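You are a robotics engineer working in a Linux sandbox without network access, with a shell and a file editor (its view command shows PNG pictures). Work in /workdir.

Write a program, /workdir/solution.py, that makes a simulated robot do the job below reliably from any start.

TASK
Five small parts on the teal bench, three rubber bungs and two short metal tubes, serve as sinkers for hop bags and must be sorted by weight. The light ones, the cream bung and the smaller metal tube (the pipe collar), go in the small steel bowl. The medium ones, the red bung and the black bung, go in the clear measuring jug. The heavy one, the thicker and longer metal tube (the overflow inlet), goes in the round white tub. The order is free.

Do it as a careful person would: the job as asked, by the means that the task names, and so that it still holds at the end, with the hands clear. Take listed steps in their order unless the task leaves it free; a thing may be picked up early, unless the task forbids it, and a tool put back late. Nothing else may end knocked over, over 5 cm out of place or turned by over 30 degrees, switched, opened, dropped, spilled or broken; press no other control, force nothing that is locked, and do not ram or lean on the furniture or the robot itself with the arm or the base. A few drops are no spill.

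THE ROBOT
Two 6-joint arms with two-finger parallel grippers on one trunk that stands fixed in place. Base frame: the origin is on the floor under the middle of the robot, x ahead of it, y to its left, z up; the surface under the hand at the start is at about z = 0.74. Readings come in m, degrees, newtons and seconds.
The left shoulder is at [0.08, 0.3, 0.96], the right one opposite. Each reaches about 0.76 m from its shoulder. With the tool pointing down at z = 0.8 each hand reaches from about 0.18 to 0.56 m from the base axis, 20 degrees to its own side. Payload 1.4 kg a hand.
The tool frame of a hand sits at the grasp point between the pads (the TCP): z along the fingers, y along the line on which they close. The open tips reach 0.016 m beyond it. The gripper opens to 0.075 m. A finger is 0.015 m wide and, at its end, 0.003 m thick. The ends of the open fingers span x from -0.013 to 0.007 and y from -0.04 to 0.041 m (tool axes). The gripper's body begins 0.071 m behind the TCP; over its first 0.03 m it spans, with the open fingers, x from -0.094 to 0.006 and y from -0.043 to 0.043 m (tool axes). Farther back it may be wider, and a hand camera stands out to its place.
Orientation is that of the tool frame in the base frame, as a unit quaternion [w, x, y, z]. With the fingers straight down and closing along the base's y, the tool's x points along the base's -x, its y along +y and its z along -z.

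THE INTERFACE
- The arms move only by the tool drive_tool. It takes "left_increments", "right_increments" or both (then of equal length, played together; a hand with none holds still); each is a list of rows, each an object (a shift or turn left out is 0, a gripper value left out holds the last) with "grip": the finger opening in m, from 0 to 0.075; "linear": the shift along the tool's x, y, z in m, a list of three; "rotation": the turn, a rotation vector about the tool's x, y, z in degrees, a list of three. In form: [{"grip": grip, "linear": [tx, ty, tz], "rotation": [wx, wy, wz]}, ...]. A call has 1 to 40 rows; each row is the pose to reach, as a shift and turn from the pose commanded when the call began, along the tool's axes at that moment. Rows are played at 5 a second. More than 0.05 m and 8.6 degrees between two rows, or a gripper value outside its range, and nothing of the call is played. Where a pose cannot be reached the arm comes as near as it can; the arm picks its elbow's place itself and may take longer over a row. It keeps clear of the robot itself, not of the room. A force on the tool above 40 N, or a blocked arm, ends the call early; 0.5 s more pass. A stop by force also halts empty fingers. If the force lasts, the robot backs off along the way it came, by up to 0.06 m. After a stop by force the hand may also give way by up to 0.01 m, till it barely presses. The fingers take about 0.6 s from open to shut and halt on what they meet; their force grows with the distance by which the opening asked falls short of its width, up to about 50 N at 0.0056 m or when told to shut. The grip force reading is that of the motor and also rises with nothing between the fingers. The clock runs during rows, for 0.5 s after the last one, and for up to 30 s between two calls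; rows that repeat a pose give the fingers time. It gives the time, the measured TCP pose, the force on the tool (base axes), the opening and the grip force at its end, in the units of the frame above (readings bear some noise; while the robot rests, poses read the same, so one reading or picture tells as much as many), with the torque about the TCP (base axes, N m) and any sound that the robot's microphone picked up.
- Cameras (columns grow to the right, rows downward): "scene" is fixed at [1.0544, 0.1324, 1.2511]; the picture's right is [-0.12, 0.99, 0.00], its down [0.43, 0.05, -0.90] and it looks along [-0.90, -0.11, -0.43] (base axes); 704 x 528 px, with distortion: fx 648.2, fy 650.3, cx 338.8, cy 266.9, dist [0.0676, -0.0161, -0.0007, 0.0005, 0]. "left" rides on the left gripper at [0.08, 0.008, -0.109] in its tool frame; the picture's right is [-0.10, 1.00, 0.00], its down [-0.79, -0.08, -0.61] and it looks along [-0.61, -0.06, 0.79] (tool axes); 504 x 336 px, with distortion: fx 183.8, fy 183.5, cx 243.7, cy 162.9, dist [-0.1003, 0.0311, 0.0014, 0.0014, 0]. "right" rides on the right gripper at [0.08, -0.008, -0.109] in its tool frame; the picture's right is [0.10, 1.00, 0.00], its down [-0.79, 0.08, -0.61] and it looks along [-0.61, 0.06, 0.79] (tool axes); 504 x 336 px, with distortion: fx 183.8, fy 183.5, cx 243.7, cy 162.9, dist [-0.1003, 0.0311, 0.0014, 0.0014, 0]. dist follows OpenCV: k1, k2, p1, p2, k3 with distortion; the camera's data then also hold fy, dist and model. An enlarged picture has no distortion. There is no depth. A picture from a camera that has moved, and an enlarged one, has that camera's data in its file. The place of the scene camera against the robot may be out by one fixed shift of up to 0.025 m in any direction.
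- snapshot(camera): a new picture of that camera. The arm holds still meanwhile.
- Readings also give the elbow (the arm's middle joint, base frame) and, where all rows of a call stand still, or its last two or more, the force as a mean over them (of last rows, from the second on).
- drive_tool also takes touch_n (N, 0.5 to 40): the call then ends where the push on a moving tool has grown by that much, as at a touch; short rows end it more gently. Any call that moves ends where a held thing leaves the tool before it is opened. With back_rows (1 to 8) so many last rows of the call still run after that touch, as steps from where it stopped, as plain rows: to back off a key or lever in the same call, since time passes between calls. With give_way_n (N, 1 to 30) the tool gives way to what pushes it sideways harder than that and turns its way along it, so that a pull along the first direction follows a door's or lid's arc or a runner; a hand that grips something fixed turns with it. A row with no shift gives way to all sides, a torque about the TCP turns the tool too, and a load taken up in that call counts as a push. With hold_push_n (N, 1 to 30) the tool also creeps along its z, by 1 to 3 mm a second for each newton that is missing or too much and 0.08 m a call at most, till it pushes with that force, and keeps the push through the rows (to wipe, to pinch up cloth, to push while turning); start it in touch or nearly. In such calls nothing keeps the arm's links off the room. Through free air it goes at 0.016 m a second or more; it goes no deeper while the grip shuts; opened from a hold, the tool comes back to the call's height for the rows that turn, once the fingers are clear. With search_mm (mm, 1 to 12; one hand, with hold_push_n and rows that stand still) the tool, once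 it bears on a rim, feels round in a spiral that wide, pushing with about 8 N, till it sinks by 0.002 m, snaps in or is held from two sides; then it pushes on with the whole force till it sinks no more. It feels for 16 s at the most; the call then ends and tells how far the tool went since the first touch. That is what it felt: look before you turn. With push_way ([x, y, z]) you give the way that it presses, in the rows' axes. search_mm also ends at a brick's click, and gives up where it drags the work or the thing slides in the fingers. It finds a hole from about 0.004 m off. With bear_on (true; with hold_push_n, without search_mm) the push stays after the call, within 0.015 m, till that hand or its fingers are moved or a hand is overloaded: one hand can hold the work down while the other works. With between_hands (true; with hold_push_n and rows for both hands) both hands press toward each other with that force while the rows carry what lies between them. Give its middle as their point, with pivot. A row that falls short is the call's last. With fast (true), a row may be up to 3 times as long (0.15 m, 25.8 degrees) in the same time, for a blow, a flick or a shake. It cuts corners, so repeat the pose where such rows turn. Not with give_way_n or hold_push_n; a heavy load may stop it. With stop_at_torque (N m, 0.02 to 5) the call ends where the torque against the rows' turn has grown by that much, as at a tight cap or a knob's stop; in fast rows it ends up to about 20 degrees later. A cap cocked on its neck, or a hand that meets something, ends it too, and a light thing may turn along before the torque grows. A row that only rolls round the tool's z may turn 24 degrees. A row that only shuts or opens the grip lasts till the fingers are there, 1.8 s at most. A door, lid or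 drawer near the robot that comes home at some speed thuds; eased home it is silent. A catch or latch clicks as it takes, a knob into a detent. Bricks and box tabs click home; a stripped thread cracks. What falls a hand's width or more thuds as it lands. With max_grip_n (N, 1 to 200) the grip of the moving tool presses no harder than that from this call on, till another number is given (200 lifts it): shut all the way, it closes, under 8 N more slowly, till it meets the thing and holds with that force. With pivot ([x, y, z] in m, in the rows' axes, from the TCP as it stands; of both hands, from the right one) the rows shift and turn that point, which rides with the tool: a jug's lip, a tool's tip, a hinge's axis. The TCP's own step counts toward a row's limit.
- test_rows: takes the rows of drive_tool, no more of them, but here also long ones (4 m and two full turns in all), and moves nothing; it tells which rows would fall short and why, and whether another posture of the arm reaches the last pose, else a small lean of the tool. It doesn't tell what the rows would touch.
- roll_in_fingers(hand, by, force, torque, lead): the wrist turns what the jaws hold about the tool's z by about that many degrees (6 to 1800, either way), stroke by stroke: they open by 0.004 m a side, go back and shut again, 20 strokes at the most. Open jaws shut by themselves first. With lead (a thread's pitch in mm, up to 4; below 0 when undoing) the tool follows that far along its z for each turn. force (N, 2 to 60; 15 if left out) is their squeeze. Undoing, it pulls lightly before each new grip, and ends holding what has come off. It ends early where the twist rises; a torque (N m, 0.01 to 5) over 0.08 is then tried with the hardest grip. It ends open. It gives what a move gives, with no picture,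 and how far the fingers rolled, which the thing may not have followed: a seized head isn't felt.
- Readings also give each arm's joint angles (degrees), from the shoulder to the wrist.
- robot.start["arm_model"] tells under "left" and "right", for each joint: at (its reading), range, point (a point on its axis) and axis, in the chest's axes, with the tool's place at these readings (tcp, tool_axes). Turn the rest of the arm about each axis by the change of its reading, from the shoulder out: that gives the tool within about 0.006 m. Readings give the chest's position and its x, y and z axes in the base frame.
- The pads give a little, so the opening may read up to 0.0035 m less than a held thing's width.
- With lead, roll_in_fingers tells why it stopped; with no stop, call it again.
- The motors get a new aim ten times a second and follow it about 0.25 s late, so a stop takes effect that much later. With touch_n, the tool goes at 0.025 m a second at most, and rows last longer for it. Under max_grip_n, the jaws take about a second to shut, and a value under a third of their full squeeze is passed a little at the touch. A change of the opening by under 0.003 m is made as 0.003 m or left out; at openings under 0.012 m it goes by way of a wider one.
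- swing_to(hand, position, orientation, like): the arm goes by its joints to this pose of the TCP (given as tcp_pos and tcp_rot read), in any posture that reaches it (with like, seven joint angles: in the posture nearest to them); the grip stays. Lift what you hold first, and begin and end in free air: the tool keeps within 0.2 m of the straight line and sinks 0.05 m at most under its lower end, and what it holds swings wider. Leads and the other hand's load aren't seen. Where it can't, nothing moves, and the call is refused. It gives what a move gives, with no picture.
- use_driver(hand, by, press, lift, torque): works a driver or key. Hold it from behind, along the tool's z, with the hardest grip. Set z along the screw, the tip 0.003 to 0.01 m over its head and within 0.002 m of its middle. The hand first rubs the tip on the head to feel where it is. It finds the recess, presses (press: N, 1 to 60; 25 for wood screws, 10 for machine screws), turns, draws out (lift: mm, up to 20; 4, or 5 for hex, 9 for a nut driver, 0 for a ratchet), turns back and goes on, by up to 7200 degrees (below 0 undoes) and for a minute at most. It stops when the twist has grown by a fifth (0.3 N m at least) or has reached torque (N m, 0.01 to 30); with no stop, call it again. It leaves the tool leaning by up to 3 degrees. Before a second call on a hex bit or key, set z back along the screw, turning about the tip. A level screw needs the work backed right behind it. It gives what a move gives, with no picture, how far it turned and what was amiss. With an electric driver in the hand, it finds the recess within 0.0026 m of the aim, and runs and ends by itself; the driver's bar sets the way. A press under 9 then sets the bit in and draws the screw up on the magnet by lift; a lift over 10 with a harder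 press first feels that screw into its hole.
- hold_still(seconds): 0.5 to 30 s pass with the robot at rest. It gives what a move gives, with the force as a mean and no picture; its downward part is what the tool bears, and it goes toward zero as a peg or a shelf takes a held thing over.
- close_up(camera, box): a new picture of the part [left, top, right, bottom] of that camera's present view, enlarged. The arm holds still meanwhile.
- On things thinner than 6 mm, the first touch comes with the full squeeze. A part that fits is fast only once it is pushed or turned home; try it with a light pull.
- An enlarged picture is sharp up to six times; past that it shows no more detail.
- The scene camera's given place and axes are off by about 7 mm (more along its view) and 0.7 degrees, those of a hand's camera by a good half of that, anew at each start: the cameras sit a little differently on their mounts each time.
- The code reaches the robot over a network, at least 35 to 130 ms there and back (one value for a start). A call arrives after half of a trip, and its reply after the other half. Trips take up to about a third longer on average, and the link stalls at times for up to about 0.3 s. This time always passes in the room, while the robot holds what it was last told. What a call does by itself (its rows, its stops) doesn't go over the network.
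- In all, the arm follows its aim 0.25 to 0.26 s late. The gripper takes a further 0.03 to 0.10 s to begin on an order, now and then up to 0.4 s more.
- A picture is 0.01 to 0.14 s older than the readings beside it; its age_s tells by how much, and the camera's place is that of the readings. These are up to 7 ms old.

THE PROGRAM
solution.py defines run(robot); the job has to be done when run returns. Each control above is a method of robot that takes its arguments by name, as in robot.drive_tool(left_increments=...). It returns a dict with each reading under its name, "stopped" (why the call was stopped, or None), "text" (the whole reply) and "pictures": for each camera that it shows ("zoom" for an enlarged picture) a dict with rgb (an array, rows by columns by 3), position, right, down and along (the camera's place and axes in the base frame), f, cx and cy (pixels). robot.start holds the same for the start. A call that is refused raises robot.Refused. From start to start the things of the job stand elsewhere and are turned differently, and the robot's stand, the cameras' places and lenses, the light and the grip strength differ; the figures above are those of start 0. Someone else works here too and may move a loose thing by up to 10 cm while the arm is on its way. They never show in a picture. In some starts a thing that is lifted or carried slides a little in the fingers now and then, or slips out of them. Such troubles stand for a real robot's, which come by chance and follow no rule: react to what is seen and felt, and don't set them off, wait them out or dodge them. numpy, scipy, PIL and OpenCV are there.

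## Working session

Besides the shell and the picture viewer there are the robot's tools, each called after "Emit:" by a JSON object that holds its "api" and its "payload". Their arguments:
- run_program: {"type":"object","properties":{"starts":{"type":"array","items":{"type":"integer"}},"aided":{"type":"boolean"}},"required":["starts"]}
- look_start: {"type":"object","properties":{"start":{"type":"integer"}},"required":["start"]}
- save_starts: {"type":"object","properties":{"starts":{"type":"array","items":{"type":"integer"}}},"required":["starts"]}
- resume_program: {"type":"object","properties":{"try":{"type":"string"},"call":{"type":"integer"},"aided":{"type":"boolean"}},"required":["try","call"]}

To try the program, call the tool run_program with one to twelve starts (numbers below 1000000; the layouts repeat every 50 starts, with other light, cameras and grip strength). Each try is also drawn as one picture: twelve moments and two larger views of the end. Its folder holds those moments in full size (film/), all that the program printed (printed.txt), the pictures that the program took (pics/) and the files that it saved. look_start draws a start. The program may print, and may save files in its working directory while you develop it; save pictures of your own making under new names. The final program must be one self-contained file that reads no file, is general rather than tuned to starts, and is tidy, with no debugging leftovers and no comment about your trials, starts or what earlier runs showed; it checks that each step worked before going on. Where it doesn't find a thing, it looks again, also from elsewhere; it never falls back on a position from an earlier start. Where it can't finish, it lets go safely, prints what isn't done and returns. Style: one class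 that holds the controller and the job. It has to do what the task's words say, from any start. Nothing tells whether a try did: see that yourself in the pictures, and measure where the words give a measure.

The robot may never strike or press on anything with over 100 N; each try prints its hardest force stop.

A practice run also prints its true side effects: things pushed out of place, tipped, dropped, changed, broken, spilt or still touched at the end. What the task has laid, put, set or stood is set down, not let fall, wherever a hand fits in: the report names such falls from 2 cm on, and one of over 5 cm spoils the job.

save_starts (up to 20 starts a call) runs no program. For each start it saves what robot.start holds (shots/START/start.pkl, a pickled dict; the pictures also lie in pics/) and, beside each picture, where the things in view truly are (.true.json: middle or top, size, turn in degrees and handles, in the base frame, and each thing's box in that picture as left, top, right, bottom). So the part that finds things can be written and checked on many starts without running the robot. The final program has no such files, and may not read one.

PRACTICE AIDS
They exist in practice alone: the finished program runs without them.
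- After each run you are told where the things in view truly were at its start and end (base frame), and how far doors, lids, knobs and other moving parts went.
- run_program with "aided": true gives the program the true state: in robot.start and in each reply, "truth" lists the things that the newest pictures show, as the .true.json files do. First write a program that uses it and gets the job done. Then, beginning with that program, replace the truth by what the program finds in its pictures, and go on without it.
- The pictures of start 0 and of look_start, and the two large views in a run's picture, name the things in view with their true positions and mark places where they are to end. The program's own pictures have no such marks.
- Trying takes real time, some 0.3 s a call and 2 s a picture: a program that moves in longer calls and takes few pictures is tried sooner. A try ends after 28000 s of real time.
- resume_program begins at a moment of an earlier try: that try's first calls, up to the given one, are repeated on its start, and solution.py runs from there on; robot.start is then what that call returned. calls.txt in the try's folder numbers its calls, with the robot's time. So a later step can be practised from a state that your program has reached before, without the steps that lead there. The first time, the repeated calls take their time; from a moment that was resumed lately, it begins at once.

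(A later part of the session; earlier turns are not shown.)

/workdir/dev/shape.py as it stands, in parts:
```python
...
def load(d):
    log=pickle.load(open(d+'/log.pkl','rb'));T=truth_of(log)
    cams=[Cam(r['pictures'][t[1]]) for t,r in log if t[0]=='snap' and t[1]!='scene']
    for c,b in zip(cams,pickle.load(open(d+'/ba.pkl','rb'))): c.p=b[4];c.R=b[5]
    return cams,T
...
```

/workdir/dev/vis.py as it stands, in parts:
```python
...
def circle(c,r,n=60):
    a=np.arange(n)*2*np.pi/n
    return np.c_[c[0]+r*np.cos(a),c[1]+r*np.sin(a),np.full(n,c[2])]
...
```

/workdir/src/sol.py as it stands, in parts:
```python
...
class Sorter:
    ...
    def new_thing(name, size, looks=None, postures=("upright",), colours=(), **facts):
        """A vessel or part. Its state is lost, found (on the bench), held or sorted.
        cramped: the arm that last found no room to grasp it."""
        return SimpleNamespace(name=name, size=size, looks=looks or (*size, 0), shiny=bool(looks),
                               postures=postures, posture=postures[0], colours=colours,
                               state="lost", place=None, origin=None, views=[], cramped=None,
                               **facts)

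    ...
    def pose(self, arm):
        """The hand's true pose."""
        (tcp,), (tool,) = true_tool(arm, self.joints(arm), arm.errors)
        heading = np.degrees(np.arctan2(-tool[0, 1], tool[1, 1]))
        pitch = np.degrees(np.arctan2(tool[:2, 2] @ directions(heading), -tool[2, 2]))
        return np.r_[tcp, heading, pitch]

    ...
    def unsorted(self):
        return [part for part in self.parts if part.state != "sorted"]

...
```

```bash
cd /workdir && sed -n 860,1310p solution.py
```

```text
            if other is not thing and other.state == "found":
                vacant &= gap_to(other, grid) > radius / 3
        best = -np.inf, thing.place, thing.posture
        for posture in thing.postures:
            level = solid(thing, np.zeros((1, 3)), posture)[0][0, 2] + thing.looks[3]
            points = np.dstack([grid, np.full(vacant.shape, level)])
            labels = np.array([labels_at(view, project(view, points)) for view in views])
            filled = (labels == TEAL).sum(0) <= 0.25 * (labels > TEAL).sum(0)
            depth = step * cv2.distanceTransform(np.uint8(filled), cv2.DIST_L2, 5)
            votes = np.where(np.isin(labels, thing.colours or (RED, LIGHT, DARK)), 1,
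                             -1 * np.isin(labels, (RED, LIGHT))).sum(0)
            likely = vacant & (votes > 0) & (depth > 0.5 * radius) & (depth < 1.4 * radius + step)
            yaws = np.arange(0, 360 if posture != thing.postures[0] else 180, 15)
            yaws = yaws if posture == "lying" else yaws[:1]
            places = np.c_[np.repeat(grid[likely], len(yaws), 0), np.tile(yaws, likely.sum())]
            if not len(places):
                continue
            rough = np.concatenate([rate(views, thing, some, posture, step, 4)
                                    for some in batches(places, 1000)])
            places = places[np.argsort(-rough)[:300]]
            scores = rate(views, thing, places, posture, step) - self.doubt(thing, places, posture)
            place = refine(views, thing, places[scores.argmax()], posture)
            (score,) = (rate(views, thing, place[None], posture)
                        - self.doubt(thing, place[None], posture))
            if score > best[0]:
                best = score, place, posture
            if score > 0.8 and not within:
                break
        return best

    def doubt(self, thing, places, posture):
        """What speaks against these places: an odd posture, or that the first survey already
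        showed something else there."""
        odd = 0.05 * (posture != thing.postures[0])
        if thing.origin is None:
            return odd
        borne, bare, _ = sum(evidence(view, thing, places, posture).sum(-1)
                             for view in self.survey)
        taken = (borne + 0.2) / (borne + bare + 0.2)
        for known in [thing, *self.parts]:
            if known.origin is not None:
                span = max(known.size[2], 2 * known.size[1])
                taken *= np.linalg.norm(places[:, :2] - known.origin, axis=1) > span
        return odd + 0.6 * taken

    def sight(self, arm, thing):
        """Look for a lost thing from above its last place."""
        distance, bearing = polar(arm, thing.place)
        for short, swing in ((0.03, 0), (0.09, 15 * arm.side), (0.0, -15 * arm.side)):
            spot = arm.foot[:2] + max(0.25, distance - short) * directions(bearing + swing)
            lookout = np.r_[spot, OVERHEAD + 0.02, bearing + swing, 10]
            self.travel(arm, self.within_reach(arm, lookout), OVERHEAD)
            self.look(arm)
            if thing.state == "found":
                return
        raise RuntimeError(f"the {thing.name} is not in sight")

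    def tour(self, stride=1):
        """Take the hands round their lookouts, and yield the arm at each one."""
        for arm in sorted(self.arms, key=lambda arm: arm.side * self.pose(arm)[1]):
            self.park(self.other(arm))
            for lookout in self.lookouts(arm)[::stride]:
                if self.attempt(self.travel, arm, self.within_reach(arm, lookout), OVERHEAD):
                    yield arm

    def look_for(self, things):
        """Look from ever new places till none of these things is lost."""
        tour = self.tour()
        while any(thing.state == "lost" for thing in things) and (arm := next(tour, None)):
            self.look(arm)

    # ------------------------------------------------------------ planning

    def bulk(self, arm, opening=None):
        """Points on the hand and its load, in the tool frame."""
        pieces = hand_pieces(self.opening(arm) if opening is None else opening)
        return np.concatenate(pieces + ([arm.load.points] if arm.load else []))

    def lowest(self, poses, bulk, margin, hollow=None, ignore=None):
        """How low each pose can be taken from above and keep the margin from all things.
        Vessels count as filled, but for the hollow one."""
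        if len(poses) > 100:
            return np.concatenate([self.lowest(some, bulk, margin, hollow, ignore)
                                   for some in batches(poses, 100)])
        offsets = bulk @ tool_axes(poses).transpose(0, 2, 1)
        xy = poses[:, None, :2] + offsets[..., :2]
        heights = np.where(xy[..., 0] < PLATFORM_FRONT + margin, PLATFORM_TOP + margin,
                           BENCH + FLOOR_GAP)
        for thing in self.things:
            if thing is ignore or thing.place is None or thing.state == "held":
                continue
            gaps = gap_to(thing, xy) - (0.1 if thing.state == "lost" and not thing.colours else 0)
            if thing.state == "sorted":
                gaps += margin - 0.001
            near = gaps < margin + (HANDLE_REACH - thing.size[1] if thing is self.jug else 0)
            radii = gaps[near] + thing.size[1]
            tops = np.full(len(radii), tallness(thing) + margin)
            if thing is self.jug:
                x, y = (xy[near] - thing.place[:2]).T
                bearings = np.rint(np.degrees(np.arctan2(y, x)) / 5).astype(int)
                angles = thing.handle[np.array([bearings, bearings + 36]) % 72]
                off_handle, off_spout = radii * np.sin(np.radians(np.minimum(90, angles)))
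                tops *= ((gaps[near] < margin) | (off_handle < 0.012 + margin)
                         | ((off_spout < 0.02 + margin) & (radii < SPOUT_REACH + margin)))
            if thing is hollow:
                inside = radii + margin < thing.hollow[0][-1]
                tops[inside] = np.interp(radii[inside] + margin, *thing.hollow) + FLOOR_GAP
            heights[near] = np.maximum(heights[near], BENCH + tops)
        return (heights - offsets[..., 2]).max(1)

    def clear_heights(self, poses, bulk):
        return self.lowest(poses, bulk, TRAVEL_MARGIN) + 0.015

    @staticmethod
    def within_reach(arm, pose):
        """The pose, leaned outward and drawn in as little as the arm needs to reach it."""
        bearing = polar(arm, pose)[1]
        changes = sorted(product(range(0, 45, 3), (0, 0.5, 1), (0, 0.03, 0.06, 0.1, 0.15)),
                         key=lambda change: np.dot(change, (1, 30, 500)))
        poses = pose + [(*-draw * directions(bearing), 0, swing * (bearing - pose[3]), lean)
                        for lean, swing, draw in changes]
        return poses[joints_for(arm, poses)[1].argmax()]

    def routes(self, arm, goal, cruise):
        """Arcs round the arm's foot to the goal, each as low as is clear; the best first."""
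        start, bulk = self.pose(arm), self.bulk(arm)
        along = np.linspace(0, 1, 25)[:, None]
        ends = [np.r_[polar(arm, pose), pose[3:]] for pose in (start, goal)]
        routes = []
        for bend, lean in product((0, -0.05, -0.1, -0.15, 0.05), (0, 15, 30)):
            arc = (1 - along) * ends[0] + along * ends[1]
            arc += np.sin(np.pi * along) * [bend, 0, 0, lean]
            path = np.c_[arm.foot[:2] + arc[:, :1] * directions(arc[:, 1]), 0 * along, arc[:, 2:]]
            steps = np.diff(path * [1, 1, 0, 0.001, 0.001], axis=0)
            way = np.r_[0, np.cumsum(np.linalg.norm(steps, axis=1))]
            ramps = np.minimum(start[2] + 2 * way, goal[2] + 2 * (way[-1] - way))
            heights = np.maximum(np.minimum(cruise, ramps), self.clear_heights(path, bulk))
            heights[[0, -1]] = np.maximum(heights[[0, -1]], [start[2], goal[2]])
            heights = (heights - 1.5 * np.abs(way - way[:, None])).max(1)
            path[:, 2] = np.minimum(np.maximum.accumulate(heights),
                                    np.maximum.accumulate(heights[::-1])[::-1])
            cost = way[-1] + 2 * path[:, 2].max() + abs(bend) + 0.002 * lean
            for vessel in self.vessels.values():
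                if arm.load and vessel.name != arm.load.part.goal and vessel.place is not None:
                    cost += 8 * way[-1] * np.mean(gap_to(vessel, path[:, :2]) < 0.03)
            routes.append((cost, np.r_[np.linspace(start, path[0], 5)[1:-1], path,
                                       np.linspace(path[-1], goal, 5)[1:]]))
        return [path for _, path in sorted(routes, key=lambda route: route[0])]

    def choose(self, arm, poses, hovers, openings, costs, earlier, ask):
        """The cheapest pose that the arm can come down to from its hover height, or None.
        An earlier choice is kept unless another is clearly better."""
        if earlier:
            costs = costs + np.minimum(1.5, np.abs(poses - earlier.pose) @ [60, 60, 0, 0.1, 0.1])
        feasible = np.flatnonzero(np.isfinite(costs))
        if not len(feasible):
            return None
        poses, tops = poses[feasible], poses[feasible]
        tops[:, 2] = hovers[feasible]
        costs = costs[feasible] + np.maximum(strain(arm, poses),
                                             strain(arm, tops + [0, 0, 0.01, 0, 0]))
        # Room to spare toward the robot's body is worth a little extra cost.
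        tries = sorted((costs[k] - 400 * spare, k, spare)
                       for k, spare in product(np.flatnonzero(np.isfinite(costs)), (0.006, 0)))
        for _, k, spare in tries[:100]:
            way_down = np.linspace(tops[k], poses[k] - [spare, 0, spare, 0, 0], 4)
            if not ask or self.allowed(arm, way_down):
                return SimpleNamespace(pose=poses[k], hover=tops[k], cost=costs[k],
                                       opening=openings[feasible[k]])
        return None

    def plan_grasp(self, arm, part, pitch, earlier=None, ask=True):
        """A grasp with room all round, near this pitch and near the arm's own heading.
        Where room is short, a tube may be taken off its middle or a little askew."""
        bearing = polar(arm, part.place)[1]
        (aim,), (axis,) = solid(part, part.place[None], part.posture)
        aim[2] += part.size[2] / 2 * (part.posture == "upright")
        lying, tube = part.posture == "lying", part.postures is TUBE
        headings = lying * part.place[2] % 15 + np.arange(-180, 180, 15)
        headings = headings[(np.abs(headings - bearing) < 110) & (np.abs(headings) < 170)]
        pitches, slides = np.transpose(list(product(PITCHES, (0, -0.2, 0.2) if tube else (0,))))
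        options = []
        for heading, gap in product(headings, (0.013, 0.007)):
            along, across = lying * np.abs(directions(heading - part.place[2]))
            if tube and across > 0.6:
                continue
            width = min(np.ptp(skin(part)[:, :2] @ directions(heading + 90)),
                        2 * part.size[1] + 0.04 * across)
            opening = min(WIDE_OPEN, width + 2 * gap)
            bulk = np.concatenate(hand_pieces(opening))
            poses = np.array([(0, 0, 0, heading, lean) for lean in pitches], float)
            axes = tool_axes(poses)
            poses[:, :3] = aim + np.outer(slides, part.size[2] * axis) + axes @ [0.003, 0, 0.005]
            sunk = np.maximum(0, BENCH + FLOOR_GAP - poses[:, 2] - (axes[:, 2] @ bulk.T).min(1))
            poses[:, :3] += axes[:, :, 2] * (sunk / axes[:, 2, 2])[:, None]
            room = sum(self.lowest(poses, bulk, margin, ignore=part) < poses[:, 2] + 1e-4
                       for margin in (0.0005, 0.003, 0.006, 0.010, 0.016))
            costs = (np.array([np.inf, 12, 5, 2, 0.7, 0])[room] + 2 * (gap < 0.01)
                     + 32 * (along * across) ** 2 + 10 * np.abs(slides)
                     + np.abs(pitches - pitch) / 30 + 0.2 * np.maximum(0, pitches - 40)
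                     + abs(heading - bearing) / 90)
            hovers = np.maximum(poses[:, 2] + 0.05, self.clear_heights(poses, bulk))
            options.append((poses, hovers, np.full(len(poses), opening), costs))
        grasp = self.choose(arm, *map(np.concatenate, zip(*options)), earlier, ask)
        if ask and not grasp:
            part.cramped = arm
        return grasp

    def plan_release(self, arm, vessel, earlier=None):
        """The pose from which the load has the least way to fall into the vessel."""
        load = arm.load
        opening = min(WIDE_OPEN, load.width + 0.009)
        bulk = self.bulk(arm, opening)
        shallow = vessel.size[2] < 0.06
        first = shallow and sum(part.goal == vessel.name and part.state != "sorted"
                                for part in self.parts) > 1
        bearing = polar(arm, vessel.place)[1]
        grid = np.array(list(product(
            np.arange(-0.024, 0.025, 0.012 if shallow else 0.004),
            np.arange(-0.028, 0.029, 0.004) if shallow else [0],
            15 * round(bearing / 15) + np.arange(-45, 46, 15), np.arange(0, 56, 5))))
        poses = np.c_[np.zeros((len(grid), 3)), grid[:, 2:]]
        axes = tool_axes(poses)
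        spots = grid[:, :1] * directions(grid[:, 2]) + grid[:, 1:2] * directions(grid[:, 2] + 90)
        middles = axes @ load.points.mean(0)
        poses[:, :2] = vessel.place[:2] + spots - middles[:, :2]
        poses[:, 2] = self.lowest(poses, bulk, vessel.margin, hollow=vessel)
        cargo = poses[:, None, :3] + load.points @ axes.transpose(0, 2, 1)
        within = gap_to(vessel, cargo[..., :2]).max(1) < -0.003 - vessel.margin
        costs = (100 * (poses[:, 2] + middles[:, 2]) + np.abs(grid[:, 2] - bearing) / 90
                 + np.abs(grid[:, 3] - load.pitch) / (20 if shallow else 100)
                 + 15 * np.linalg.norm(spots, axis=1)
                 + 150 * first * np.abs(np.abs(grid[:, 1]) - 0.016))
        costs[~within] = np.inf
        return self.choose(arm, poses, self.clear_heights(poses, bulk),
                           np.full(len(poses), opening), costs, earlier, True)

    def plan_rest(self, arm, wish, earlier=None):
        """A pose that sets the load down on free bench near the wished point."""
        load = arm.load
        opening = min(WIDE_OPEN, load.width + 0.012)
        bulk = self.bulk(arm, opening)
        spots = wish + np.mgrid[-0.12:0.121:0.02, -0.12:0.121:0.02].reshape(2, -1).T
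        poses = np.array([(*spot, 0, polar(arm, spot)[1], pitch)
                          for spot, pitch in product(spots, (load.pitch, 15))])
        poses[:, 2] = self.lowest(poses, bulk, 0.01)
        points = np.dstack([poses[:, None, :2] + 0.04 * directions(np.arange(0, 360, 30)),
                            np.full((len(poses), 12), BENCH)])
        bare = np.any([labels_at(view, project(view, points)) == TEAL for view in self.views], 0)
        cramped = self.lowest(poses, bulk, 0.03) > poses[:, 2] + 0.005
        costs = (200 * poses[:, 2] + 20 * np.linalg.norm(poses[:, :2] - wish, axis=1)
                 + 3 * cramped + 20 * (1 - bare.mean(1)) + np.abs(poses[:, 4] - load.pitch) / 3)
        return self.choose(arm, poses, self.clear_heights(poses, bulk) + 0.02,
                           np.full(len(poses), opening), costs, earlier, True)

    @staticmethod
    def reaching_pitch(arm, vessel):
        """The pitch at which the arm best reaches over the vessel, or None."""
        distance, bearing = polar(arm, vessel.place)
        spot = arm.foot[:2] + (distance - 0.005) * directions(bearing)
        poses = np.array([(*spot, BENCH + vessel.size[2] + 0.075, bearing, pitch)
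                          for pitch in range(0, 56, 5)])
        costs = strain(arm, poses) + poses[:, 4] / 50
        return poses[costs.argmin(), 4] if np.isfinite(costs.min()) else None

    def choose_arm(self, part, vessel):
        """The arm for a part, its grasp and the pitch that suits the vessel."""
        options = []
        for arm in self.arms:
            need = self.reaching_pitch(arm, vessel)
            pitch = 15 if need is None or vessel is self.jug else max(need, 15)
            grasp = self.plan_grasp(arm, part, pitch, ask=False)
            if grasp:
                cost = grasp.cost + (20 if need is None else need / 20 + 0.3 * max(0, need - 45))
                options.append((cost + 50 * (arm is part.cramped), arm, grasp, pitch))
        if not options:
            raise RuntimeError(f"no hand can get at the {part.name}")
        return min(options, key=lambda option: option[0])[1:]

    # ------------------------------------------------------------ the job

    def approach(self, arm, thing, planner):
        """Come down to the planner's pose, looking and planning anew at every stage."""
        plan, lowered, missed = None, False, np.inf
        for _ in range(8):
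            view = self.look(arm)
            if thing and arm.load and not any(view is proof for proof in thing.views):
                self.look(self.other(arm))
            if thing and thing.state == "lost":
                if np.linalg.norm(thing.place[:2] - missed) < 0.005:
                    thing.state = "found"  # It was missed here before, and yet was there.
                else:
                    missed = thing.place[:2].copy()
                    self.sight(arm, thing)
            plan = planner(plan)
            if plan is None:
                raise RuntimeError(f"the {arm.name} hand finds no room")
            off = self.pose(arm) - plan.pose
            leeway = 0.015 if not lowered else 0.01 if arm.load else 0.006
            astray = np.linalg.norm(off[:2]) > leeway or np.abs(off[3:]).max() > 4
            if lowered and not astray:
                return plan, off[2]
            lowered = not astray and self.pose(arm)[2] < plan.hover[2] + 0.03
            if not lowered:
                self.rise(arm)
            if not arm.load and abs(self.opening(arm) - plan.opening) > 0.003:
                self.grip(arm, plan.opening)
            if lowered:
                self.descend(arm, plan.pose)
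            else:
                self.travel(arm, plan.hover)
        raise RuntimeError(f"the {arm.name} hand doesn't get to its place")

    def pick(self, arm, part, grasp, pitch):
        """Grasp the part, check by the opening that the fingers have it, and lift it."""
        self.park(self.other(arm))
        self.rise(arm)
        self.grip(arm, WIDE_OPEN)
        overhead = self.within_reach(arm, np.r_[grasp.hover[:2], max(OVERHEAD, grasp.hover[2]),
                                                grasp.hover[3:]])
        self.travel(arm, overhead, OVERHEAD)
        plan, above = self.approach(arm, part, lambda old: self.plan_grasp(arm, part, pitch, old))
        if above > 0.006:
            raise RuntimeError(f"something keeps the hand off the {part.name}")
        self.grip(arm, 0)
        if part.postures is TUBE:  # The fingers have turned it into line with them.
            part.place[2] = plan.pose[3]
        (tcp,), (tool,) = true_tool(arm, self.joints(arm), arm.errors)
        points = (skin(part) - tcp) @ tool
        points[:, 1] -= points[:, 1].mean()
        width = np.ptp(points[:, 1])
        if not 0.6 * width < self.opening(arm) < width + 0.006:
            self.grip(arm, plan.opening)
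            part.state, part.views = "lost", []
            raise RuntimeError(f"the fingers missed the {part.name}")
        arm.load = SimpleNamespace(part=part, points=points, width=width, pitch=plan.pose[4],
                                   heading=plan.pose[3])
        part.state = "held"
        self.rise(arm, 0.04)

    def unload(self, arm, state):
        """Note that the load has left the hand, and where."""
        part = arm.load.part
        yaw = part.place[2] + self.pose(arm)[3] - arm.load.heading
        part.state, part.place, part.views = state, np.r_[self.load_middle(arm)[:2], yaw], []
        arm.load = None
        return part

    def let_go(self, arm, opening, state):
        self.unload(arm, state)
        self.grip(arm, opening)
        self.rise(arm, 0.04)

    def put_in(self, arm, vessel):
        """Lower the load as far into the vessel as the hand fits, let go and look."""
        part = arm.load.part
        plan, above = self.approach(arm, vessel, lambda old: self.plan_release(arm, vessel, old))
        inside = self.load_middle(arm)[2] < BENCH + vessel.size[2] + 0.005
        if above > (0.035 if inside else 0.004):
            vessel.state, vessel.views = "lost", []
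            raise RuntimeError(f"something keeps the hand out of the {vessel.name}")
        self.grip(arm, 0)
        self.let_go(arm, plan.opening, "sorted")
        self.check_sorted(part, [self.look(arm)], 0.15)

    def put_down(self, arm, wish):
        """Set the load on free bench near the wished point."""
        plan, _ = self.approach(arm, None, lambda old: self.plan_rest(arm, wish, old))
        self.let_go(arm, plan.opening, "lost")
        self.look(arm)

    def put_down_here(self, arm):
        """The last resort: lower the load onto whatever is under it."""
        goal = self.pose(arm)
        goal[2] = self.lowest(goal[None], self.bulk(arm), 0)[0]
        self.descend(arm, goal)
        self.let_go(arm, min(WIDE_OPEN, arm.load.width + 0.012), "lost")

    def free_hands(self):
        """Set what a hand still holds back down, and take the hands up."""
        for arm in self.arms:
            self.rise(arm)
            if arm.load:
                self.put_down(arm, arm.load.part.place[:2])

    def sort(self, part):
        """One try to get a part into its vessel, or else to where the other arm can take it."""
        vessel = self.vessels[part.goal]
        self.free_hands()
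        self.look_for([part, *self.vessels.values()])
        if vessel.state == "lost":
            raise RuntimeError(f"the {vessel.name} is nowhere to be seen")
        if part.state == "lost":
            if part.place is None or gap_to(vessel, part.place[:2]) > 0:
                raise RuntimeError(f"the {part.name} is nowhere to be seen")
            print(f"The {part.name} left the hand over the {vessel.name} and isn't on the bench.")
            part.state = "sorted"
            return
        arm, grasp, pitch = self.choose_arm(part, vessel)
        self.pick(arm, part, grasp, pitch)
        if self.reaching_pitch(arm, vessel) is None:
            self.put_down(arm, np.array(BETWEEN_ARMS))
        else:
            self.put_in(arm, vessel)

    def check_sorted(self, part, views, within):
        """A part that these views show on the bench has to be sorted again."""
        if self.locate(part, views, within, 0.65):
            raise RuntimeError(f"the {part.name} lies outside the {part.goal}")

    def inspect(self):
        """Look the bench over once more: no part may be left on it."""
        views = [self.look(arm) for arm in self.tour(2)]
        for part in self.parts:
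            self.check_sorted(part, views, None)

    def attempt(self, step, *arguments):
        """Run a step and tell whether it worked."""
        try:
            step(*arguments)
            return True
        except (RuntimeError, self.robot.Refused) as setback:
            print(f"Setback: {setback}.")
            return False

    def unsorted(self):
        return [part for part in self.parts if part.state != "sorted"]

    def work(self):
        """Sort all parts, with a few tries for each, and end with the hands empty and clear."""
        self.calibrate()
        for _ in range(3):
            for part in self.unsorted():
                for _ in range(3):
                    if part.state != "sorted":
                        self.attempt(self.sort, part)
            if not self.unsorted() and self.attempt(self.inspect):
                break
        self.attempt(self.free_hands)
        for arm in self.arms:
            if arm.load:
                self.attempt(self.put_down_here, arm)
            self.attempt(self.park, arm)
        for part in self.unsorted():
            print(f"Not done: the {part.name} is not in the {part.goal}.")


def run(robot):
    Sorter(robot).work()
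```

```bash
cd /workdir/runs/044_start2038 && cat > /tmp/m2038.py <<'E'
import cv2,json,numpy as np
def proj(c,p):
    l=np.array([c['right'],c['down'],c['along']])@(np.array(p)-c['position']); x,y=l[:2]/l[2]; r=x*x+y*y; k=c.get('dist',[0]*5); s=1+k[0]*r+k[1]*r*r
    return np.array([x*s*c['f']+c['cx'],y*s*c.get('fy',c['f'])+c['cy']]),l[2]
T=[]
for n in ['123_right','152_right','158_right','163_right','167_right','174_left']:
    im=cv2.imread(f'pics/{n}.png'); c=json.load(open(f'pics/{n}.json'))
    for p,col in (([.504,-.254,.74],(0,255,0)),([.495,-.354,.74],(0,0,255))):
        uv,z=proj(c,p)
        if z>0: cv2.circle(im,tuple(int(v) for v in uv),4,col,-1)
    cv2.putText(im,n+' '+str(np.round(c['position'],2)),(4,20),0,0.6,(0,255,255),2); T.append(im)
cv2.imwrite('/tmp/m.png',np.vstack([np.hstack(T[:3]),np.hstack(T[3:])]))
E
python /tmp/m2038.py; awk 'NR>=122 && NR<=165' calls.txt | tr '\n' ';'; cd /workdir; echo; cat src/build.sh; cat src/harness.py; sed -n 1,200p src/dry.py
```

```text
122 158.1 s drive_tool;123 158.1 s snapshot;124 159.8 s drive_tool;125 160.7 s test_rows;126 164.8 s drive_tool;127 166.0 s drive_tool;128 166.1 s test_rows;129 169.1 s drive_tool;130 169.1 s snapshot;131 170.1 s test_rows;132 171.9 s drive_tool;133 172.0 s test_rows;134 174.1 s drive_tool;135 174.2 s snapshot;136 176.7 s drive_tool;137 177.9 s drive_tool;138 178.0 s test_rows;139 180.8 s drive_tool;140 180.8 s snapshot;141 181.7 s test_rows;142 184.1 s drive_tool;143 184.1 s snapshot;144 185.3 s test_rows;145 188.3 s drive_tool;146 189.8 s drive_tool;147 189.9 s test_rows;148 197.1 s drive_tool;149 197.2 s snapshot;150 198.1 s test_rows;151 199.3 s drive_tool;152 199.4 s test_rows;153 201.6 s drive_tool;154 201.6 s snapshot;155 202.6 s test_rows;156 203.6 s drive_tool;157 204.5 s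 drive_tool;158 205.5 s drive_tool;159 206.6 s drive_tool;160 207.5 s drive_tool;161 208.5 s drive_tool;162 209.4 s drive_tool;163 210.4 s drive_tool;164 211.4 s drive_tool;165 211.4 s snapshot;
#!/bin/bash
# usage: build.sh final | build.sh MODE
cd /workdir/src
cat a_head.py b_class.py > sol.py
if [ "$1" = final ]; then cp sol.py ../solution.py; else (cat sol.py; echo "_MODE = '$1'; _DROP = ${2:-0}; _SHIFT = ${3:-0}; _PAST = ${4:-None}"; cat harness.py) > ../solution.py; fi
python -c "import ast;ast.parse(open('/workdir/solution.py').read())"

# ======================= DEV HARNESS =======================
import pickle as _pickle, time as _time, traceback as _tb
np.set_printoptions(suppress=True, precision=3, linewidth=200)
_NAMES = {'pipe collar': 'pipe collar', 'overflow inlet': 'overflow inlet', 'weighing bowl': 'steel bowl', 'measuring jug': 'measuring jug', 'grist tub': 'white tub'}
def _truth_update(T, r):
    for o in r.get('truth', []):
        n = _NAMES.get(o['name'])
        if o['name'] == 'rubber bung':
            n = {36: 'cream bung', 42: 'red bung', 48: 'black bung'}.get(round(max(o['size']) * 1000))
        if n: T[n] = o
class _Spy:
    def __init__(s, robot):
        s.robot = robot; s.start = robot.start; s.Refused = robot.Refused; s.log = [('start', {}, robot.start)]; s.T = {}; s.out = []; s.clock = 0; s.sorter = None; s.rng = np.random.default_rng()
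        _truth_update(s.T, robot.start)
    def say(s, *a):
        s.out.append(f'[{len(s.log)-1:3d} t={s.clock:6.1f}] ' + ' '.join(str(x) for x in a))
    def inject(s, name, kw):
        if name != 'drive_tool' or not _DROP or s.sorter is None: return kw
        for a in s.sorter.arms:
            key = a.name + '_increments'
            if a.load and key in kw and 'linear' in kw[key][0] and len(kw[key]) > 3:
                p = a.load.part
                if not hasattr(p, '_drop'): p._drop = int(s.rng.choice([2, 2, 2, 2])) if s.rng.random() < _DROP else 0
                p._drop -= 1
                if p._drop == 0:
                    m = int(s.rng.integers(max(2, int(0.25 * len(kw[key]))), max(3, int(0.7 * len(kw[key])))))
                    rows = [dict(r) for r in kw[key][:m]]
                    rows += [dict(rows[-1])]
                    rows[-2]['grip'] = min(0.075, a.load.width + 0.012)
                    r = s.robot.drive_tool(**{key: rows}); s.say('   INJECTED DROP', p.name, r[a.name + '_tcp_pos'], r['stopped'], [l for l in r['text'].split('\n') if 'sound' in l.lower() or 'heard' in l.lower()])
                    return {key: [dict(grip=0.0)] * 3}
        return kw
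    def __getattr__(s, name):
        def call(**kw):
            kw = s.inject(name, kw)
            r = getattr(s.robot, name)(**kw); s.log.append((name, kw, r)); s.clock = r.get('clock', s.clock)
            old = dict(s.T); _truth_update(s.T, r)
            for n in old:
                d = np.array(s.T[n]['centre']) - old[n]['centre']
                held = [a for a in s.sorter.arms if a.load and a.load.part.name == n] if getattr(s, 'sorter', None) else []
                if held and held[0].name + '_tcp_pos' in r:
                    w, x, y, z = r[held[0].name + '_tcp_rot']; R = Rotation.from_quat([x, y, z, w]).as_matrix()
                    s.sorter.reading = r
                    (tcp,), (R,) = true_tool(held[0], s.sorter.joints(held[0]), held[0].errors)
                    e = (np.array(s.T[n]['centre']) - tcp) @ R - held[0].load.points.mean(0)
                    prev = getattr(held[0].load, '_e', None)
                    if prev is None or np.linalg.norm(e - prev) > 0.003:
                        held[0].load._e = e; s.say('      in hand', n, (1000 * e).round(), 'w', r[held[0].name + '_gripper_width'], s.T[n]['centre'], s.T[n].get('tilt'))
                elif np.linalg.norm(d) > 0.002: s.say('      truth', n, old[n]['centre'], '->', s.T[n]['centre'], s.T[n].get('yaw'), s.T[n].get('tilt'))
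            if name == 'test_rows' and 'fall short' in r['text']: s.say('   test_rows:', r['text'][:160].replace('\n', ' '))
            if r.get('stopped'): s.say('   STOPPED:', r['stopped'][:70])
            snd = [l for l in r.get('text', '').split('\n') if 'sound' in l.lower() or 'heard' in l.lower()]
            if snd: s.say('   SOUND:', snd)
            return r
        return call
def _trace(spy):
    def wrap(name, after):
        f = getattr(Sorter, name)
        def g(self, *a, **k):
            t = _time.process_time()
            try: r = f(self, *a, **k)
            except Exception as e:
                if name in ('sort', 'inspect'): spy.say('!!', name, repr(e))
                raise
            m = after(self, r, *a, **k)
            if m is not None: spy.say(name, m, f'({_time.process_time()-t:.1f}s)')
            return r
        setattr(Sorter, name, g)
    def things(self):
        o = []
        for t in self.things:
            if t.state in ('found', 'lost'):
                e = ''
                if t.place is not None and t.name in spy.T and t.state == 'found':
                    c = np.array(spy.T[t.name]['centre'][:2])
                    if t is self.jug: c = c + 0.0145 * directions(spy.T[t.name]['yaw'] + _JUGYAW)
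                    e = '%+.0f,%+.0f' % tuple(1000 * (t.place[:2] - c))
                o.append(t.name.split()[0][:5] + ('?' if t.state == 'lost' else '*' if t.views and t.views[-1] is self._last else '.') + e)
        return ' '.join(o)
    def looked(self, view, arm):
        self._last = view
        p, a = true_camera(arm, view.joints[None], arm.errors)
        return f"{arm.name[0]} {self.pose(arm)} stray {1000*np.linalg.norm(view.place-p[0]):.1f}mm {np.degrees(np.linalg.norm(turn_between(view.axes,a[0]))):.2f} {'tied' if view is self.views[-1] else 'FREE'} | {things(self)}"
    def calibrated(self, r):
        self._last = None
        return ' '.join(f'{a.name} tips {len(a.tips)} dq {np.degrees(a.errors[:6]).round(1)} mount {(1000*a.errors[11:14]).round(1)}' for a in self.arms) + '\n   ' + things(self) + '\n   ' + ' '.join(f'{t.name}{t.place}' for t in self.things)
    wrap('look', looked); wrap('calibrate', calibrated)
    plan = lambda self, r, *a, **k: None if k.get('ask') is False else (f'{r.pose} hover {r.hover[2]:.3f} open {r.opening:.3f} cost {r.cost:.1f}' if r else 'NONE')
    wrap('plan_grasp', plan); wrap('plan_release', plan); wrap('plan_rest', plan)
    wrap('choose_arm', lambda self, r, part, v: f'=== {part.name} {part.place} {part.posture} {r[0].name} pitch {r[2]}')
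    wrap('descend', lambda self, r, arm, goal: f'off {((self.pose(arm)-goal)*[1000,1000,1000,1,1]).round(1)} F {self.reading[arm.name+"_force"]} elbow {self.reading[arm.name+"_joint angles"][3]}')
    wrap('grip', lambda self, r, arm, o: f"{o:.3f} -> {self.opening(arm)} {self.reading[arm.name+'_gripper_force']}N")
    wrap('search', lambda self, r, thing, views, within: f'{thing.name} views {len(views)} within {within} score {r[0]:.2f} {r[1]} {r[2]}')
    wrap('sort', lambda *a: None); wrap('inspect', lambda *a: 'ok')
    release = Sorter.plan_release
    def shifted(self, arm, vessel, earlier=None):
        if _SHIFT and earlier is None and not hasattr(vessel, '_shifted') and (vessel is self.jug or spy.rng.random() < 0.7):
            vessel._shifted = True
            for _ in range(200):
                d = spy.rng.uniform(0.04, 0.1) * directions(spy.rng.uniform(0, 360)); xy = vessel.place[:2] + d
                if 0.36 < xy[0] < max(0.56, vessel.place[0]) and all(gap_to(o, xy) > vessel.size[1] + 0.005 for o in self.things if o is not vessel and o.state == 'found'):
                    self.settle(vessel, np.r_[xy, 0], 'upright') if vessel is not self.jug else None
                    vessel.place = np.r_[xy, 0]; vessel.views = []
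                    spy.say('   INJECTED SHIFT', vessel.name, d); break
        return release(self, arm, vessel, earlier)
    Sorter.plan_release = shifted
_JUGYAW = 180
def _past(spy, run, upto):
    g = {}; exec(open(f'/workdir/runs/{run}/solution.py').read().split("\n_MODE = ")[0], g)
    log = _pickle.load(open(f'/workdir/runs/{run}/log.pkl', 'rb'))[:upto + 1]
    class Stop(BaseException): pass
    class R:
        Refused = spy.Refused; start = log[0][2]; i = 0
        def __getattr__(s, name):
            def call(**kw):
                s.i += 1
                if s.i > upto: raise Stop
                assert log[s.i][0] == name; _truth_update(spy.T, log[s.i][2])
                return log[s.i][2]
            return call
    old = g['Sorter'](R())
    try: old.work()
    except Stop: pass
    new = Sorter.__new__(Sorter); new.__dict__.update(old.__dict__); new.robot = spy; new.calibrate = lambda: None
    for p in new.parts: p.postures = PARTS[p.name]['postures']
    return new
def run(robot):
    spy = _Spy(robot); _trace(spy); t = _time.process_time()
    try:
        s = spy.sorter = _past(spy, *_PAST) if _PAST else Sorter(spy)
        getattr(s, _MODE)()
    except Exception:
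        spy.say(_tb.format_exc()); print(_tb.format_exc()[-600:])
    spy.say('cpu', _time.process_time() - t)
    print('calls', len(spy.log), 'clock', spy.clock, 'cpu %.0f' % (_time.process_time() - t))
    _pickle.dump(spy.log, open('log.pkl', 'wb')); open('trace.txt', 'w').write('\n'.join(spy.out) + '\n')
"""Dry run of the whole job on synthetic layouts: perfect sight and motion, modelled body check."""
from cover3 import *
from scipy.spatial.transform import Rotation as Ro
import io,contextlib
S=sol.Sorter
def play(self,arm,rows,**o):
    tcp,tool=self.tool(arm);r=self.reading=dict(self.reading);n=arm.name
    if 'linear' in rows[-1]:
        P=tcp+np.array([x['linear'] for x in rows])@tool.T;F=tool@sol.turn(np.radians([x['rotation'] for x in rows]))
        j,miss=sol.inverse(arm,P,F)
        if fb.pieces(Q,P,F,np.full(len(P),arm.side)).min()<-0.002: raise RuntimeError('BODY in a move')
        if miss.max()>0.002 or (j<arm.limits[:,0]-0.1).any() or (j>arm.limits[:,1]+0.1).any(): raise RuntimeError('REACH in a move')
        r[n+'_tcp_pos']=P[-1];r[n+'_tcp_rot']=np.roll(Ro.from_matrix(F[-1]).as_quat(),1)
    if 'grip' in rows[-1]:
        g=rows[-1]['grip']
        if g==0:
            p=min((p for p in self.parts if p.state in('found','held')),key=lambda p:-1 if p.state=='held' else np.linalg.norm(p.place[:2]-tcp[:2]));g=2*p.size[1] if p.postures is sol.TUBE else arm.load.width if arm.load else np.ptp(sol.skin(p)@tool[:,1])
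        r[n+'_gripper_width']=g
VIEW=NS(labels=np.full((9,9),sol.TEAL),place=np.array([0.4,0,2.]),axes=np.diag([1,-1,-1.]),distortion=[0]*5,focal=np.array([1,1.]),centre=np.array([4,4.]))
def look(self,arm):
    self.looks+=1
    for t in self.things:
        if t.state=='lost': t.state='found'
    if self.looks in self.when:
        c=[t for t in self.things if t.state=='found' and not any(p.state=='sorted' and p.goal==t.name for p in self.parts)]
        if c:
            t=c[self.rng.integers(len(c))];p0=t.place.copy();q0=t.posture
            for _ in range(60):
                t.place=p0+np.r_[self.rng.uniform(0.04,0.1)*sol.directions(self.rng.uniform(0,360)),0]
                if self.turned and t.colours: t.place[2]=self.rng.uniform(0,360);t.posture=str(self.rng.choice(t.postures))
                hd=t is not self.jug or all(gaps(self,o)['handle']>0.01 for o in self.things if o is not t and o.state=='found')
                if hd and min(gaps(self,t).values())>0.01 and sol.skin(t)[:,0].min()>max(0.168,self.x0-0.15) and t.place[0]<self.x0+0.25 and max(0.68-sol.polar(a,t.place)[0] for a in self.arms)>0:
                    self.note.append(f'moved {t.name} {p0[:2]}->{t.place} {t.posture[:3]}');break
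            else: t.place=p0;t.posture=q0
    return VIEW
S.play=play;S.look=look;S.calibrate=lambda s:None;S.check_sorted=lambda *a:None;S.inspect=lambda s:None
rel=S.plan_release
def release(self,arm,v,e=None):
    r=rel(self,arm,v,e)
    if r:
        low=(r.pose[:3]+arm.load.points@sol.tool_axes(r.pose[None])[0].T)[:,2].min()-sol.BENCH
        self.drop[arm.load.part.name]=round(1000*low)
    return r
S.plan_release=release
pd=S.put_down
def put_down(self,*a): self.note.append('relay');return pd(self,*a)
S.put_down=put_down
def one(mode,seed):
    rng=np.random.default_rng(seed);s=synth(rng,'near' in mode);s.rng=rng;s.looks=0;s.views=[VIEW];s.note=[];s.drop={};s.x0=s.parts[1].place[0]
    s.when=set(rng.integers(1,30,3)) if 'moved' in mode else set();s.robot.Refused=KeyError;s.turned='turned' in mode
    s.start={t.name:t.place[:2].round(3).tolist() for t in s.things}
    return s
if __name__=='__main__':
    mode=sys.argv[1]
    for seed in range(int(sys.argv[2]),int(sys.argv[3])):
        s=one(mode,seed);o=io.StringIO();t=time.process_time()
        with contextlib.redirect_stdout(o): s.work()
        txt=o.getvalue().strip().replace('\n',' | ')
        print(mode,seed,'FAIL' if 'Not done' in txt else 'SETBACK' if txt else 'ok',[s.drop.get(p.name) for p in s.parts],'looks',s.looks,'asked',s.asked,'cpu %.0f'%(time.process_time()-t),s.note,txt[:400],s.start if txt else '',flush=True)
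```

View /tmp/m.png

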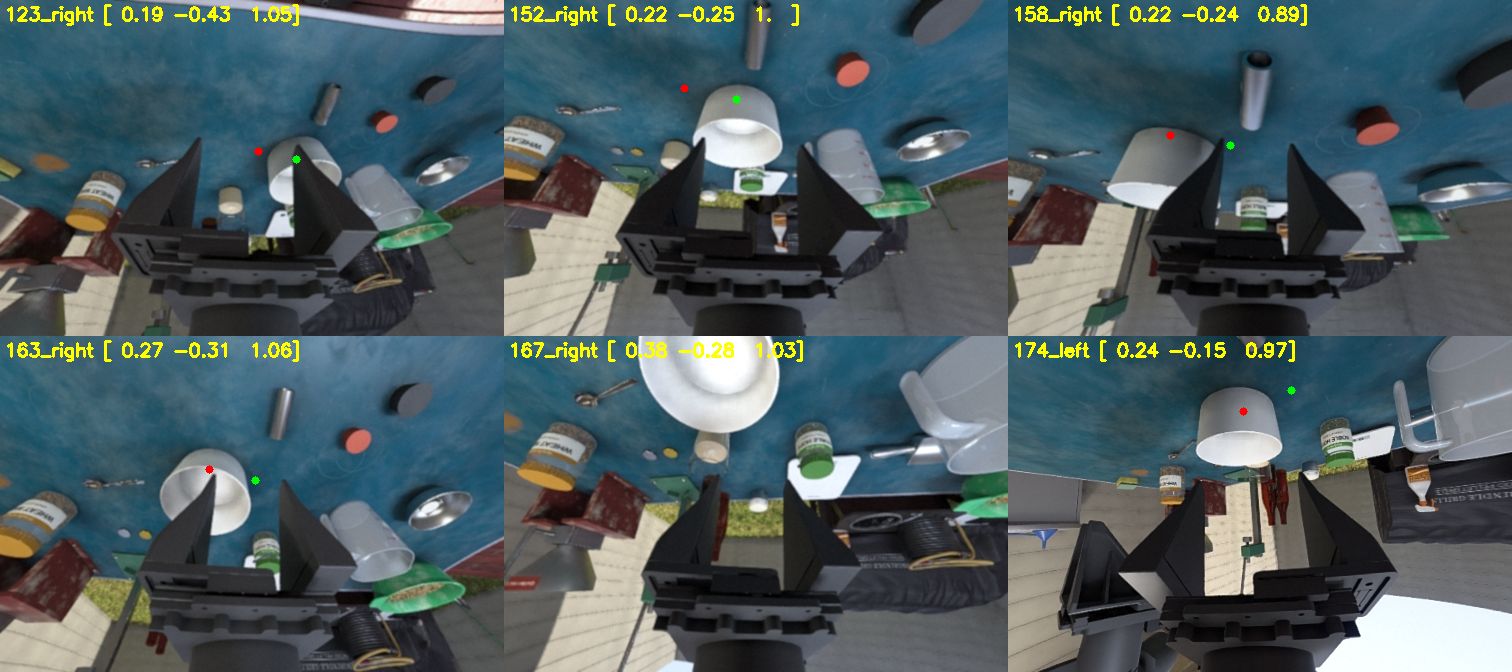

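```bash
cd /workdir/src && cp sol.py /tmp/sol_043.py && python - <<'E'
s=open('dry.py').read()
s=s.replace("""    for t in self.things:
        if t.state=='lost': t.state='found'
""","""    for t in self.things:
        if t.state=='lost':
            if getattr(t,'pending',None) is None: t.state='found'
            elif self.pose(arm)[2]>0.9 and self.rng.random()<0.8: t.place,t.posture=t.pending;t.pending=None;t.state='found'
""")
s=s.replace("""{t.posture[:3]}');break""","""{t.posture[:3]}')
                    if self.hidden and self.rng.random()<0.7: t.pending=(t.place,t.posture);t.place=p0;t.posture=q0;t.state='lost';self.note.append('hidden')
                    break""")
s=s.replace("s.turned='turned' in mode","s.turned='turned' in mode;s.hidden='hidden' in mode")
s=s.replace("""        if c:
            t=c[self.rng.integers(len(c))]""","""        if self.hidden and self.rng.random()<0.7:
            p=self.unsorted()[0] if self.unsorted() else None;c=[t for t in c if p and t.name in(p.name,p.goal)]
        if c:
            t=c[self.rng.integers(len(c))]""")
open('dry.py','w').write(s)
E
nproc; export OMP_NUM_THREADS=1 OPENBLAS_NUM_THREADS=1; for i in 0 1 2 3; do timeout 500 python dry.py moved_hidden $((i*15)) $((i*15+15)) > /tmp/dry_old_$i.txt 2>&1 & done; wait; cat /tmp/dry_old_*.txt | awk '{print $3}' | sort | uniq -c; grep -h FAIL /tmp/dry_old_*.txt | cut -c1-420
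```

```text
2
      1 FAIL
     32 ok
moved_hidden 52 FAIL [None, 11, 7, 105, 103] looks 102 asked 124 cpu 44 ['moved measuring jug [0.53  0.026]->[ 0.589  0.077 31.   ] upr', 'hidden', 'moved steel bowl [0.493 0.169]->[  0.491   0.258 150.   ] upr', 'hidden', 'relay', 'moved red bung [ 0.378 -0.042]->[  0.37   -0.087 -86.   ] upr', 'relay', 'relay', 'relay', 'relay', 'relay', 'relay', 'relay'] Setback: the left hand finds no room. | Not done: the cream 
```

```bash
cd /workdir/src && python - <<'E'
s=open('b_class.py').read()
a="""        if ask and not grasp:
            part.cramped = arm
"""
b="""        if ask and not grasp and all(vessel.state == "found" for vessel in self.vessels.values()):
            part.cramped = arm
"""
assert a in s; s=s.replace(a,b)
a="""        part.state = "held"
"""
b="""        part.state, part.cramped = "held", None
"""
assert a in s; s=s.replace(a,b)
a="cramped: the arm that last found no room to grasp it."
b="cramped: the arm that last found no room to grasp it where it lies."
assert a in s; s=s.replace(a,b)
open('b_class.py','w').write(s)
E
./build.sh final && diff /tmp/sol_043.py sol.py; export OMP_NUM_THREADS=1 OPENBLAS_NUM_THREADS=1; python dry.py moved_hidden 52 53 | cut -c1-600; (timeout 3000 python dry.py moved_hidden 100 190 > /tmp/dry_new_0.txt 2>&1 &) ; (timeout 3000 python dry.py moved_hidden_near 200 290 > /tmp/dry_new_1.txt 2>&1 &) ; sleep 1
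```

```text
563c563
<         cramped: the arm that last found no room to grasp it."""
---
>         cramped: the arm that last found no room to grasp it where it lies."""
1064c1064
<         if ask and not grasp:
---
>         if ask and not grasp and all(vessel.state == "found" for vessel in self.vessels.values()):
1197c1197
<         part.state = "held"
---
>         part.state, part.cramped = "held", None
moved_hidden 52 SETBACK [13, 15, 7, 105, 103] looks 56 asked 58 cpu 25 ['moved measuring jug [0.53  0.026]->[ 0.589  0.077 31.   ] upr', 'hidden', 'moved steel bowl [0.493 0.169]->[  0.491   0.258 150.   ] upr', 'hidden', 'moved red bung [ 0.378 -0.042]->[  0.37   -0.087 -86.   ] upr'] Setback: the left hand finds no room. {'white tub': [0.493, -0.308], 'steel bowl': [0.493, 0.169], 'measuring jug': [0.53, 0.026], 'black bung': [0.272, 0.092], 'red bung': [0.378, -0.042], 'cream bung': [0.362, 0.157], 'overflow inlet': [0.35, -0.19], 'pipe collar': [0.36, 0.22]}
```

Emit:
{"api": "run_program", "payload": {"starts": [2038,1045]}}

```text
start 2038: the program ran to its end; ended at 357 s after 303 calls; force stops 0; side effects: none; picture: runs/045_start2038/film.png
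truly, at the start (base frame, m): pipe collar middle [0.36, 0.17, 0.749], turned -90.0 degrees; weighing bowl middle [0.502, 0.157, 0.763], turned 7.0 degrees; rubber bung middle [0.319, 0.031, 0.754], turned -15.0 degrees; rubber bung middle [0.374, -0.1, 0.754], turned -176.0 degrees; measuring jug middle [0.566, -0.024, 0.812], turned -102.0 degrees; rubber bung middle [0.3, -0.042, 0.754], turned 87.0 degrees; overflow inlet middle [0.35, -0.24, 0.753], turned -90.0 degrees; grist tub middle [0.504, -0.254, 0.783], turned -16.0 degrees; yeast glass middle [0.645, -0.41, 0.79], turned -90.0 degrees; lid middle [0.675, -0.21, 0.829], turned -83.0 degrees; hop jar middle [0.675, -0.21, 0.786], turned -83.0 degrees; teaspoon middle [0.52, -0.57, 0.747], turned -85.0 degrees; crown cap middle [0.69, -0.54, 0.743], turned -90.0 degrees; grain scoop middle [0.715, 0.03, 0.761], turned -87.0 degrees; crown cap middle [0.69, -0.6, 0.743], turned -90.0 degrees; grain bowl middle [0.829, 0.301, 0.79], turned -75.0 degrees
truly, at the end (base frame, m): pipe collar middle [0.507, 0.177, 0.756], turned -103.0 degrees; weighing bowl middle [0.502, 0.157, 0.763], turned 7.0 degrees; rubber bung middle [0.498, 0.141, 0.761], turned 60.0 degrees; measuring jug middle [0.573, -0.021, 0.812], turned -103.0 degrees; overflow inlet middle [0.496, -0.33, 0.757], turned -90.0 degrees; grist tub middle [0.504, -0.329, 0.783], turned -19.0 degrees; teaspoon middle [0.52, -0.57, 0.747], turned -85.0 degrees; yeast glass middle [0.645, -0.41, 0.79], turned -90.0 degrees
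truly, parts that move: kitchen scale tare button slides from 0 (shut) to 2 (open) mm: -0 at the start, -0 to -0 on the way, -0 at the end
Setback: the right hand finds no room.

start 1045: the program ran to its end; ended at 346 s after 294 calls; force stops 0; side effects: none; picture: runs/045_start1045/film.png
truly, at the start (base frame, m): pipe collar middle [0.41, 0.22, 0.749], turned -90.0 degrees; weighing bowl middle [0.537, 0.173, 0.763], turned 60.0 degrees; rubber bung middle [0.383, 0.127, 0.754], turned -86.0 degrees; rubber bung middle [0.471, -0.091, 0.754], turned -7.0 degrees; measuring jug middle [0.625, 0.01, 0.812], turned 0.0 degrees; rubber bung middle [0.493, -0.002, 0.754], turned -104.0 degrees; overflow inlet middle [0.4, -0.19, 0.753], turned -90.0 degrees; grist tub middle [0.585, -0.142, 0.783], turned 89.0 degrees; yeast glass middle [0.695, -0.36, 0.79], turned -90.0 degrees; teaspoon middle [0.57, -0.52, 0.747], turned -85.0 degrees; lid middle [0.725, -0.16, 0.829], turned -83.0 degrees; hop jar middle [0.725, -0.16, 0.786], turned -83.0 degrees; crown cap middle [0.74, -0.49, 0.743], turned -90.0 degrees; crown cap middle [0.74, -0.55, 0.743], turned -90.0 degrees; grain scoop middle [0.765, 0.08, 0.761], turned -87.0 degrees
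truly, at the end (base frame, m): pipe collar middle [0.542, 0.19, 0.756], turned -108.0 degrees; weighing bowl middle [0.537, 0.173, 0.763], turned 60.0 degrees; rubber bung middle [0.533, 0.158, 0.761], turned -71.0 degrees; measuring jug middle [0.625, 0.01, 0.812], turned 0.0 degrees; grist tub middle [0.585, -0.142, 0.783], turned 89.0 degrees; teaspoon middle [0.57, -0.52, 0.747], turned -85.0 degrees; middle bench drawer middle [0.45, -0.24, 0.628], slid to 0.0 (shut 0.0, open 0.34); left bench drawer middle [0.45, 0.21, 0.628], slid to 0.0 (shut 0.0, open 0.34); yeast glass middle [0.695, -0.36, 0.79], turned -90.0 degrees
truly, parts that move: middle bench drawer slides from 0 (shut) to 340 (open) mm: 0 at the start, 0 to 0 on the way, 0 at the end; left bench drawer slides from 0 (shut) to 340 (open) mm: 0 at the start, 0 to 0 on the way, 0 at the end; kitchen scale tare button slides from 0 (shut) to 2 (open) mm: -0 at the start, -0 to -0 on the way, -0 at the end
```

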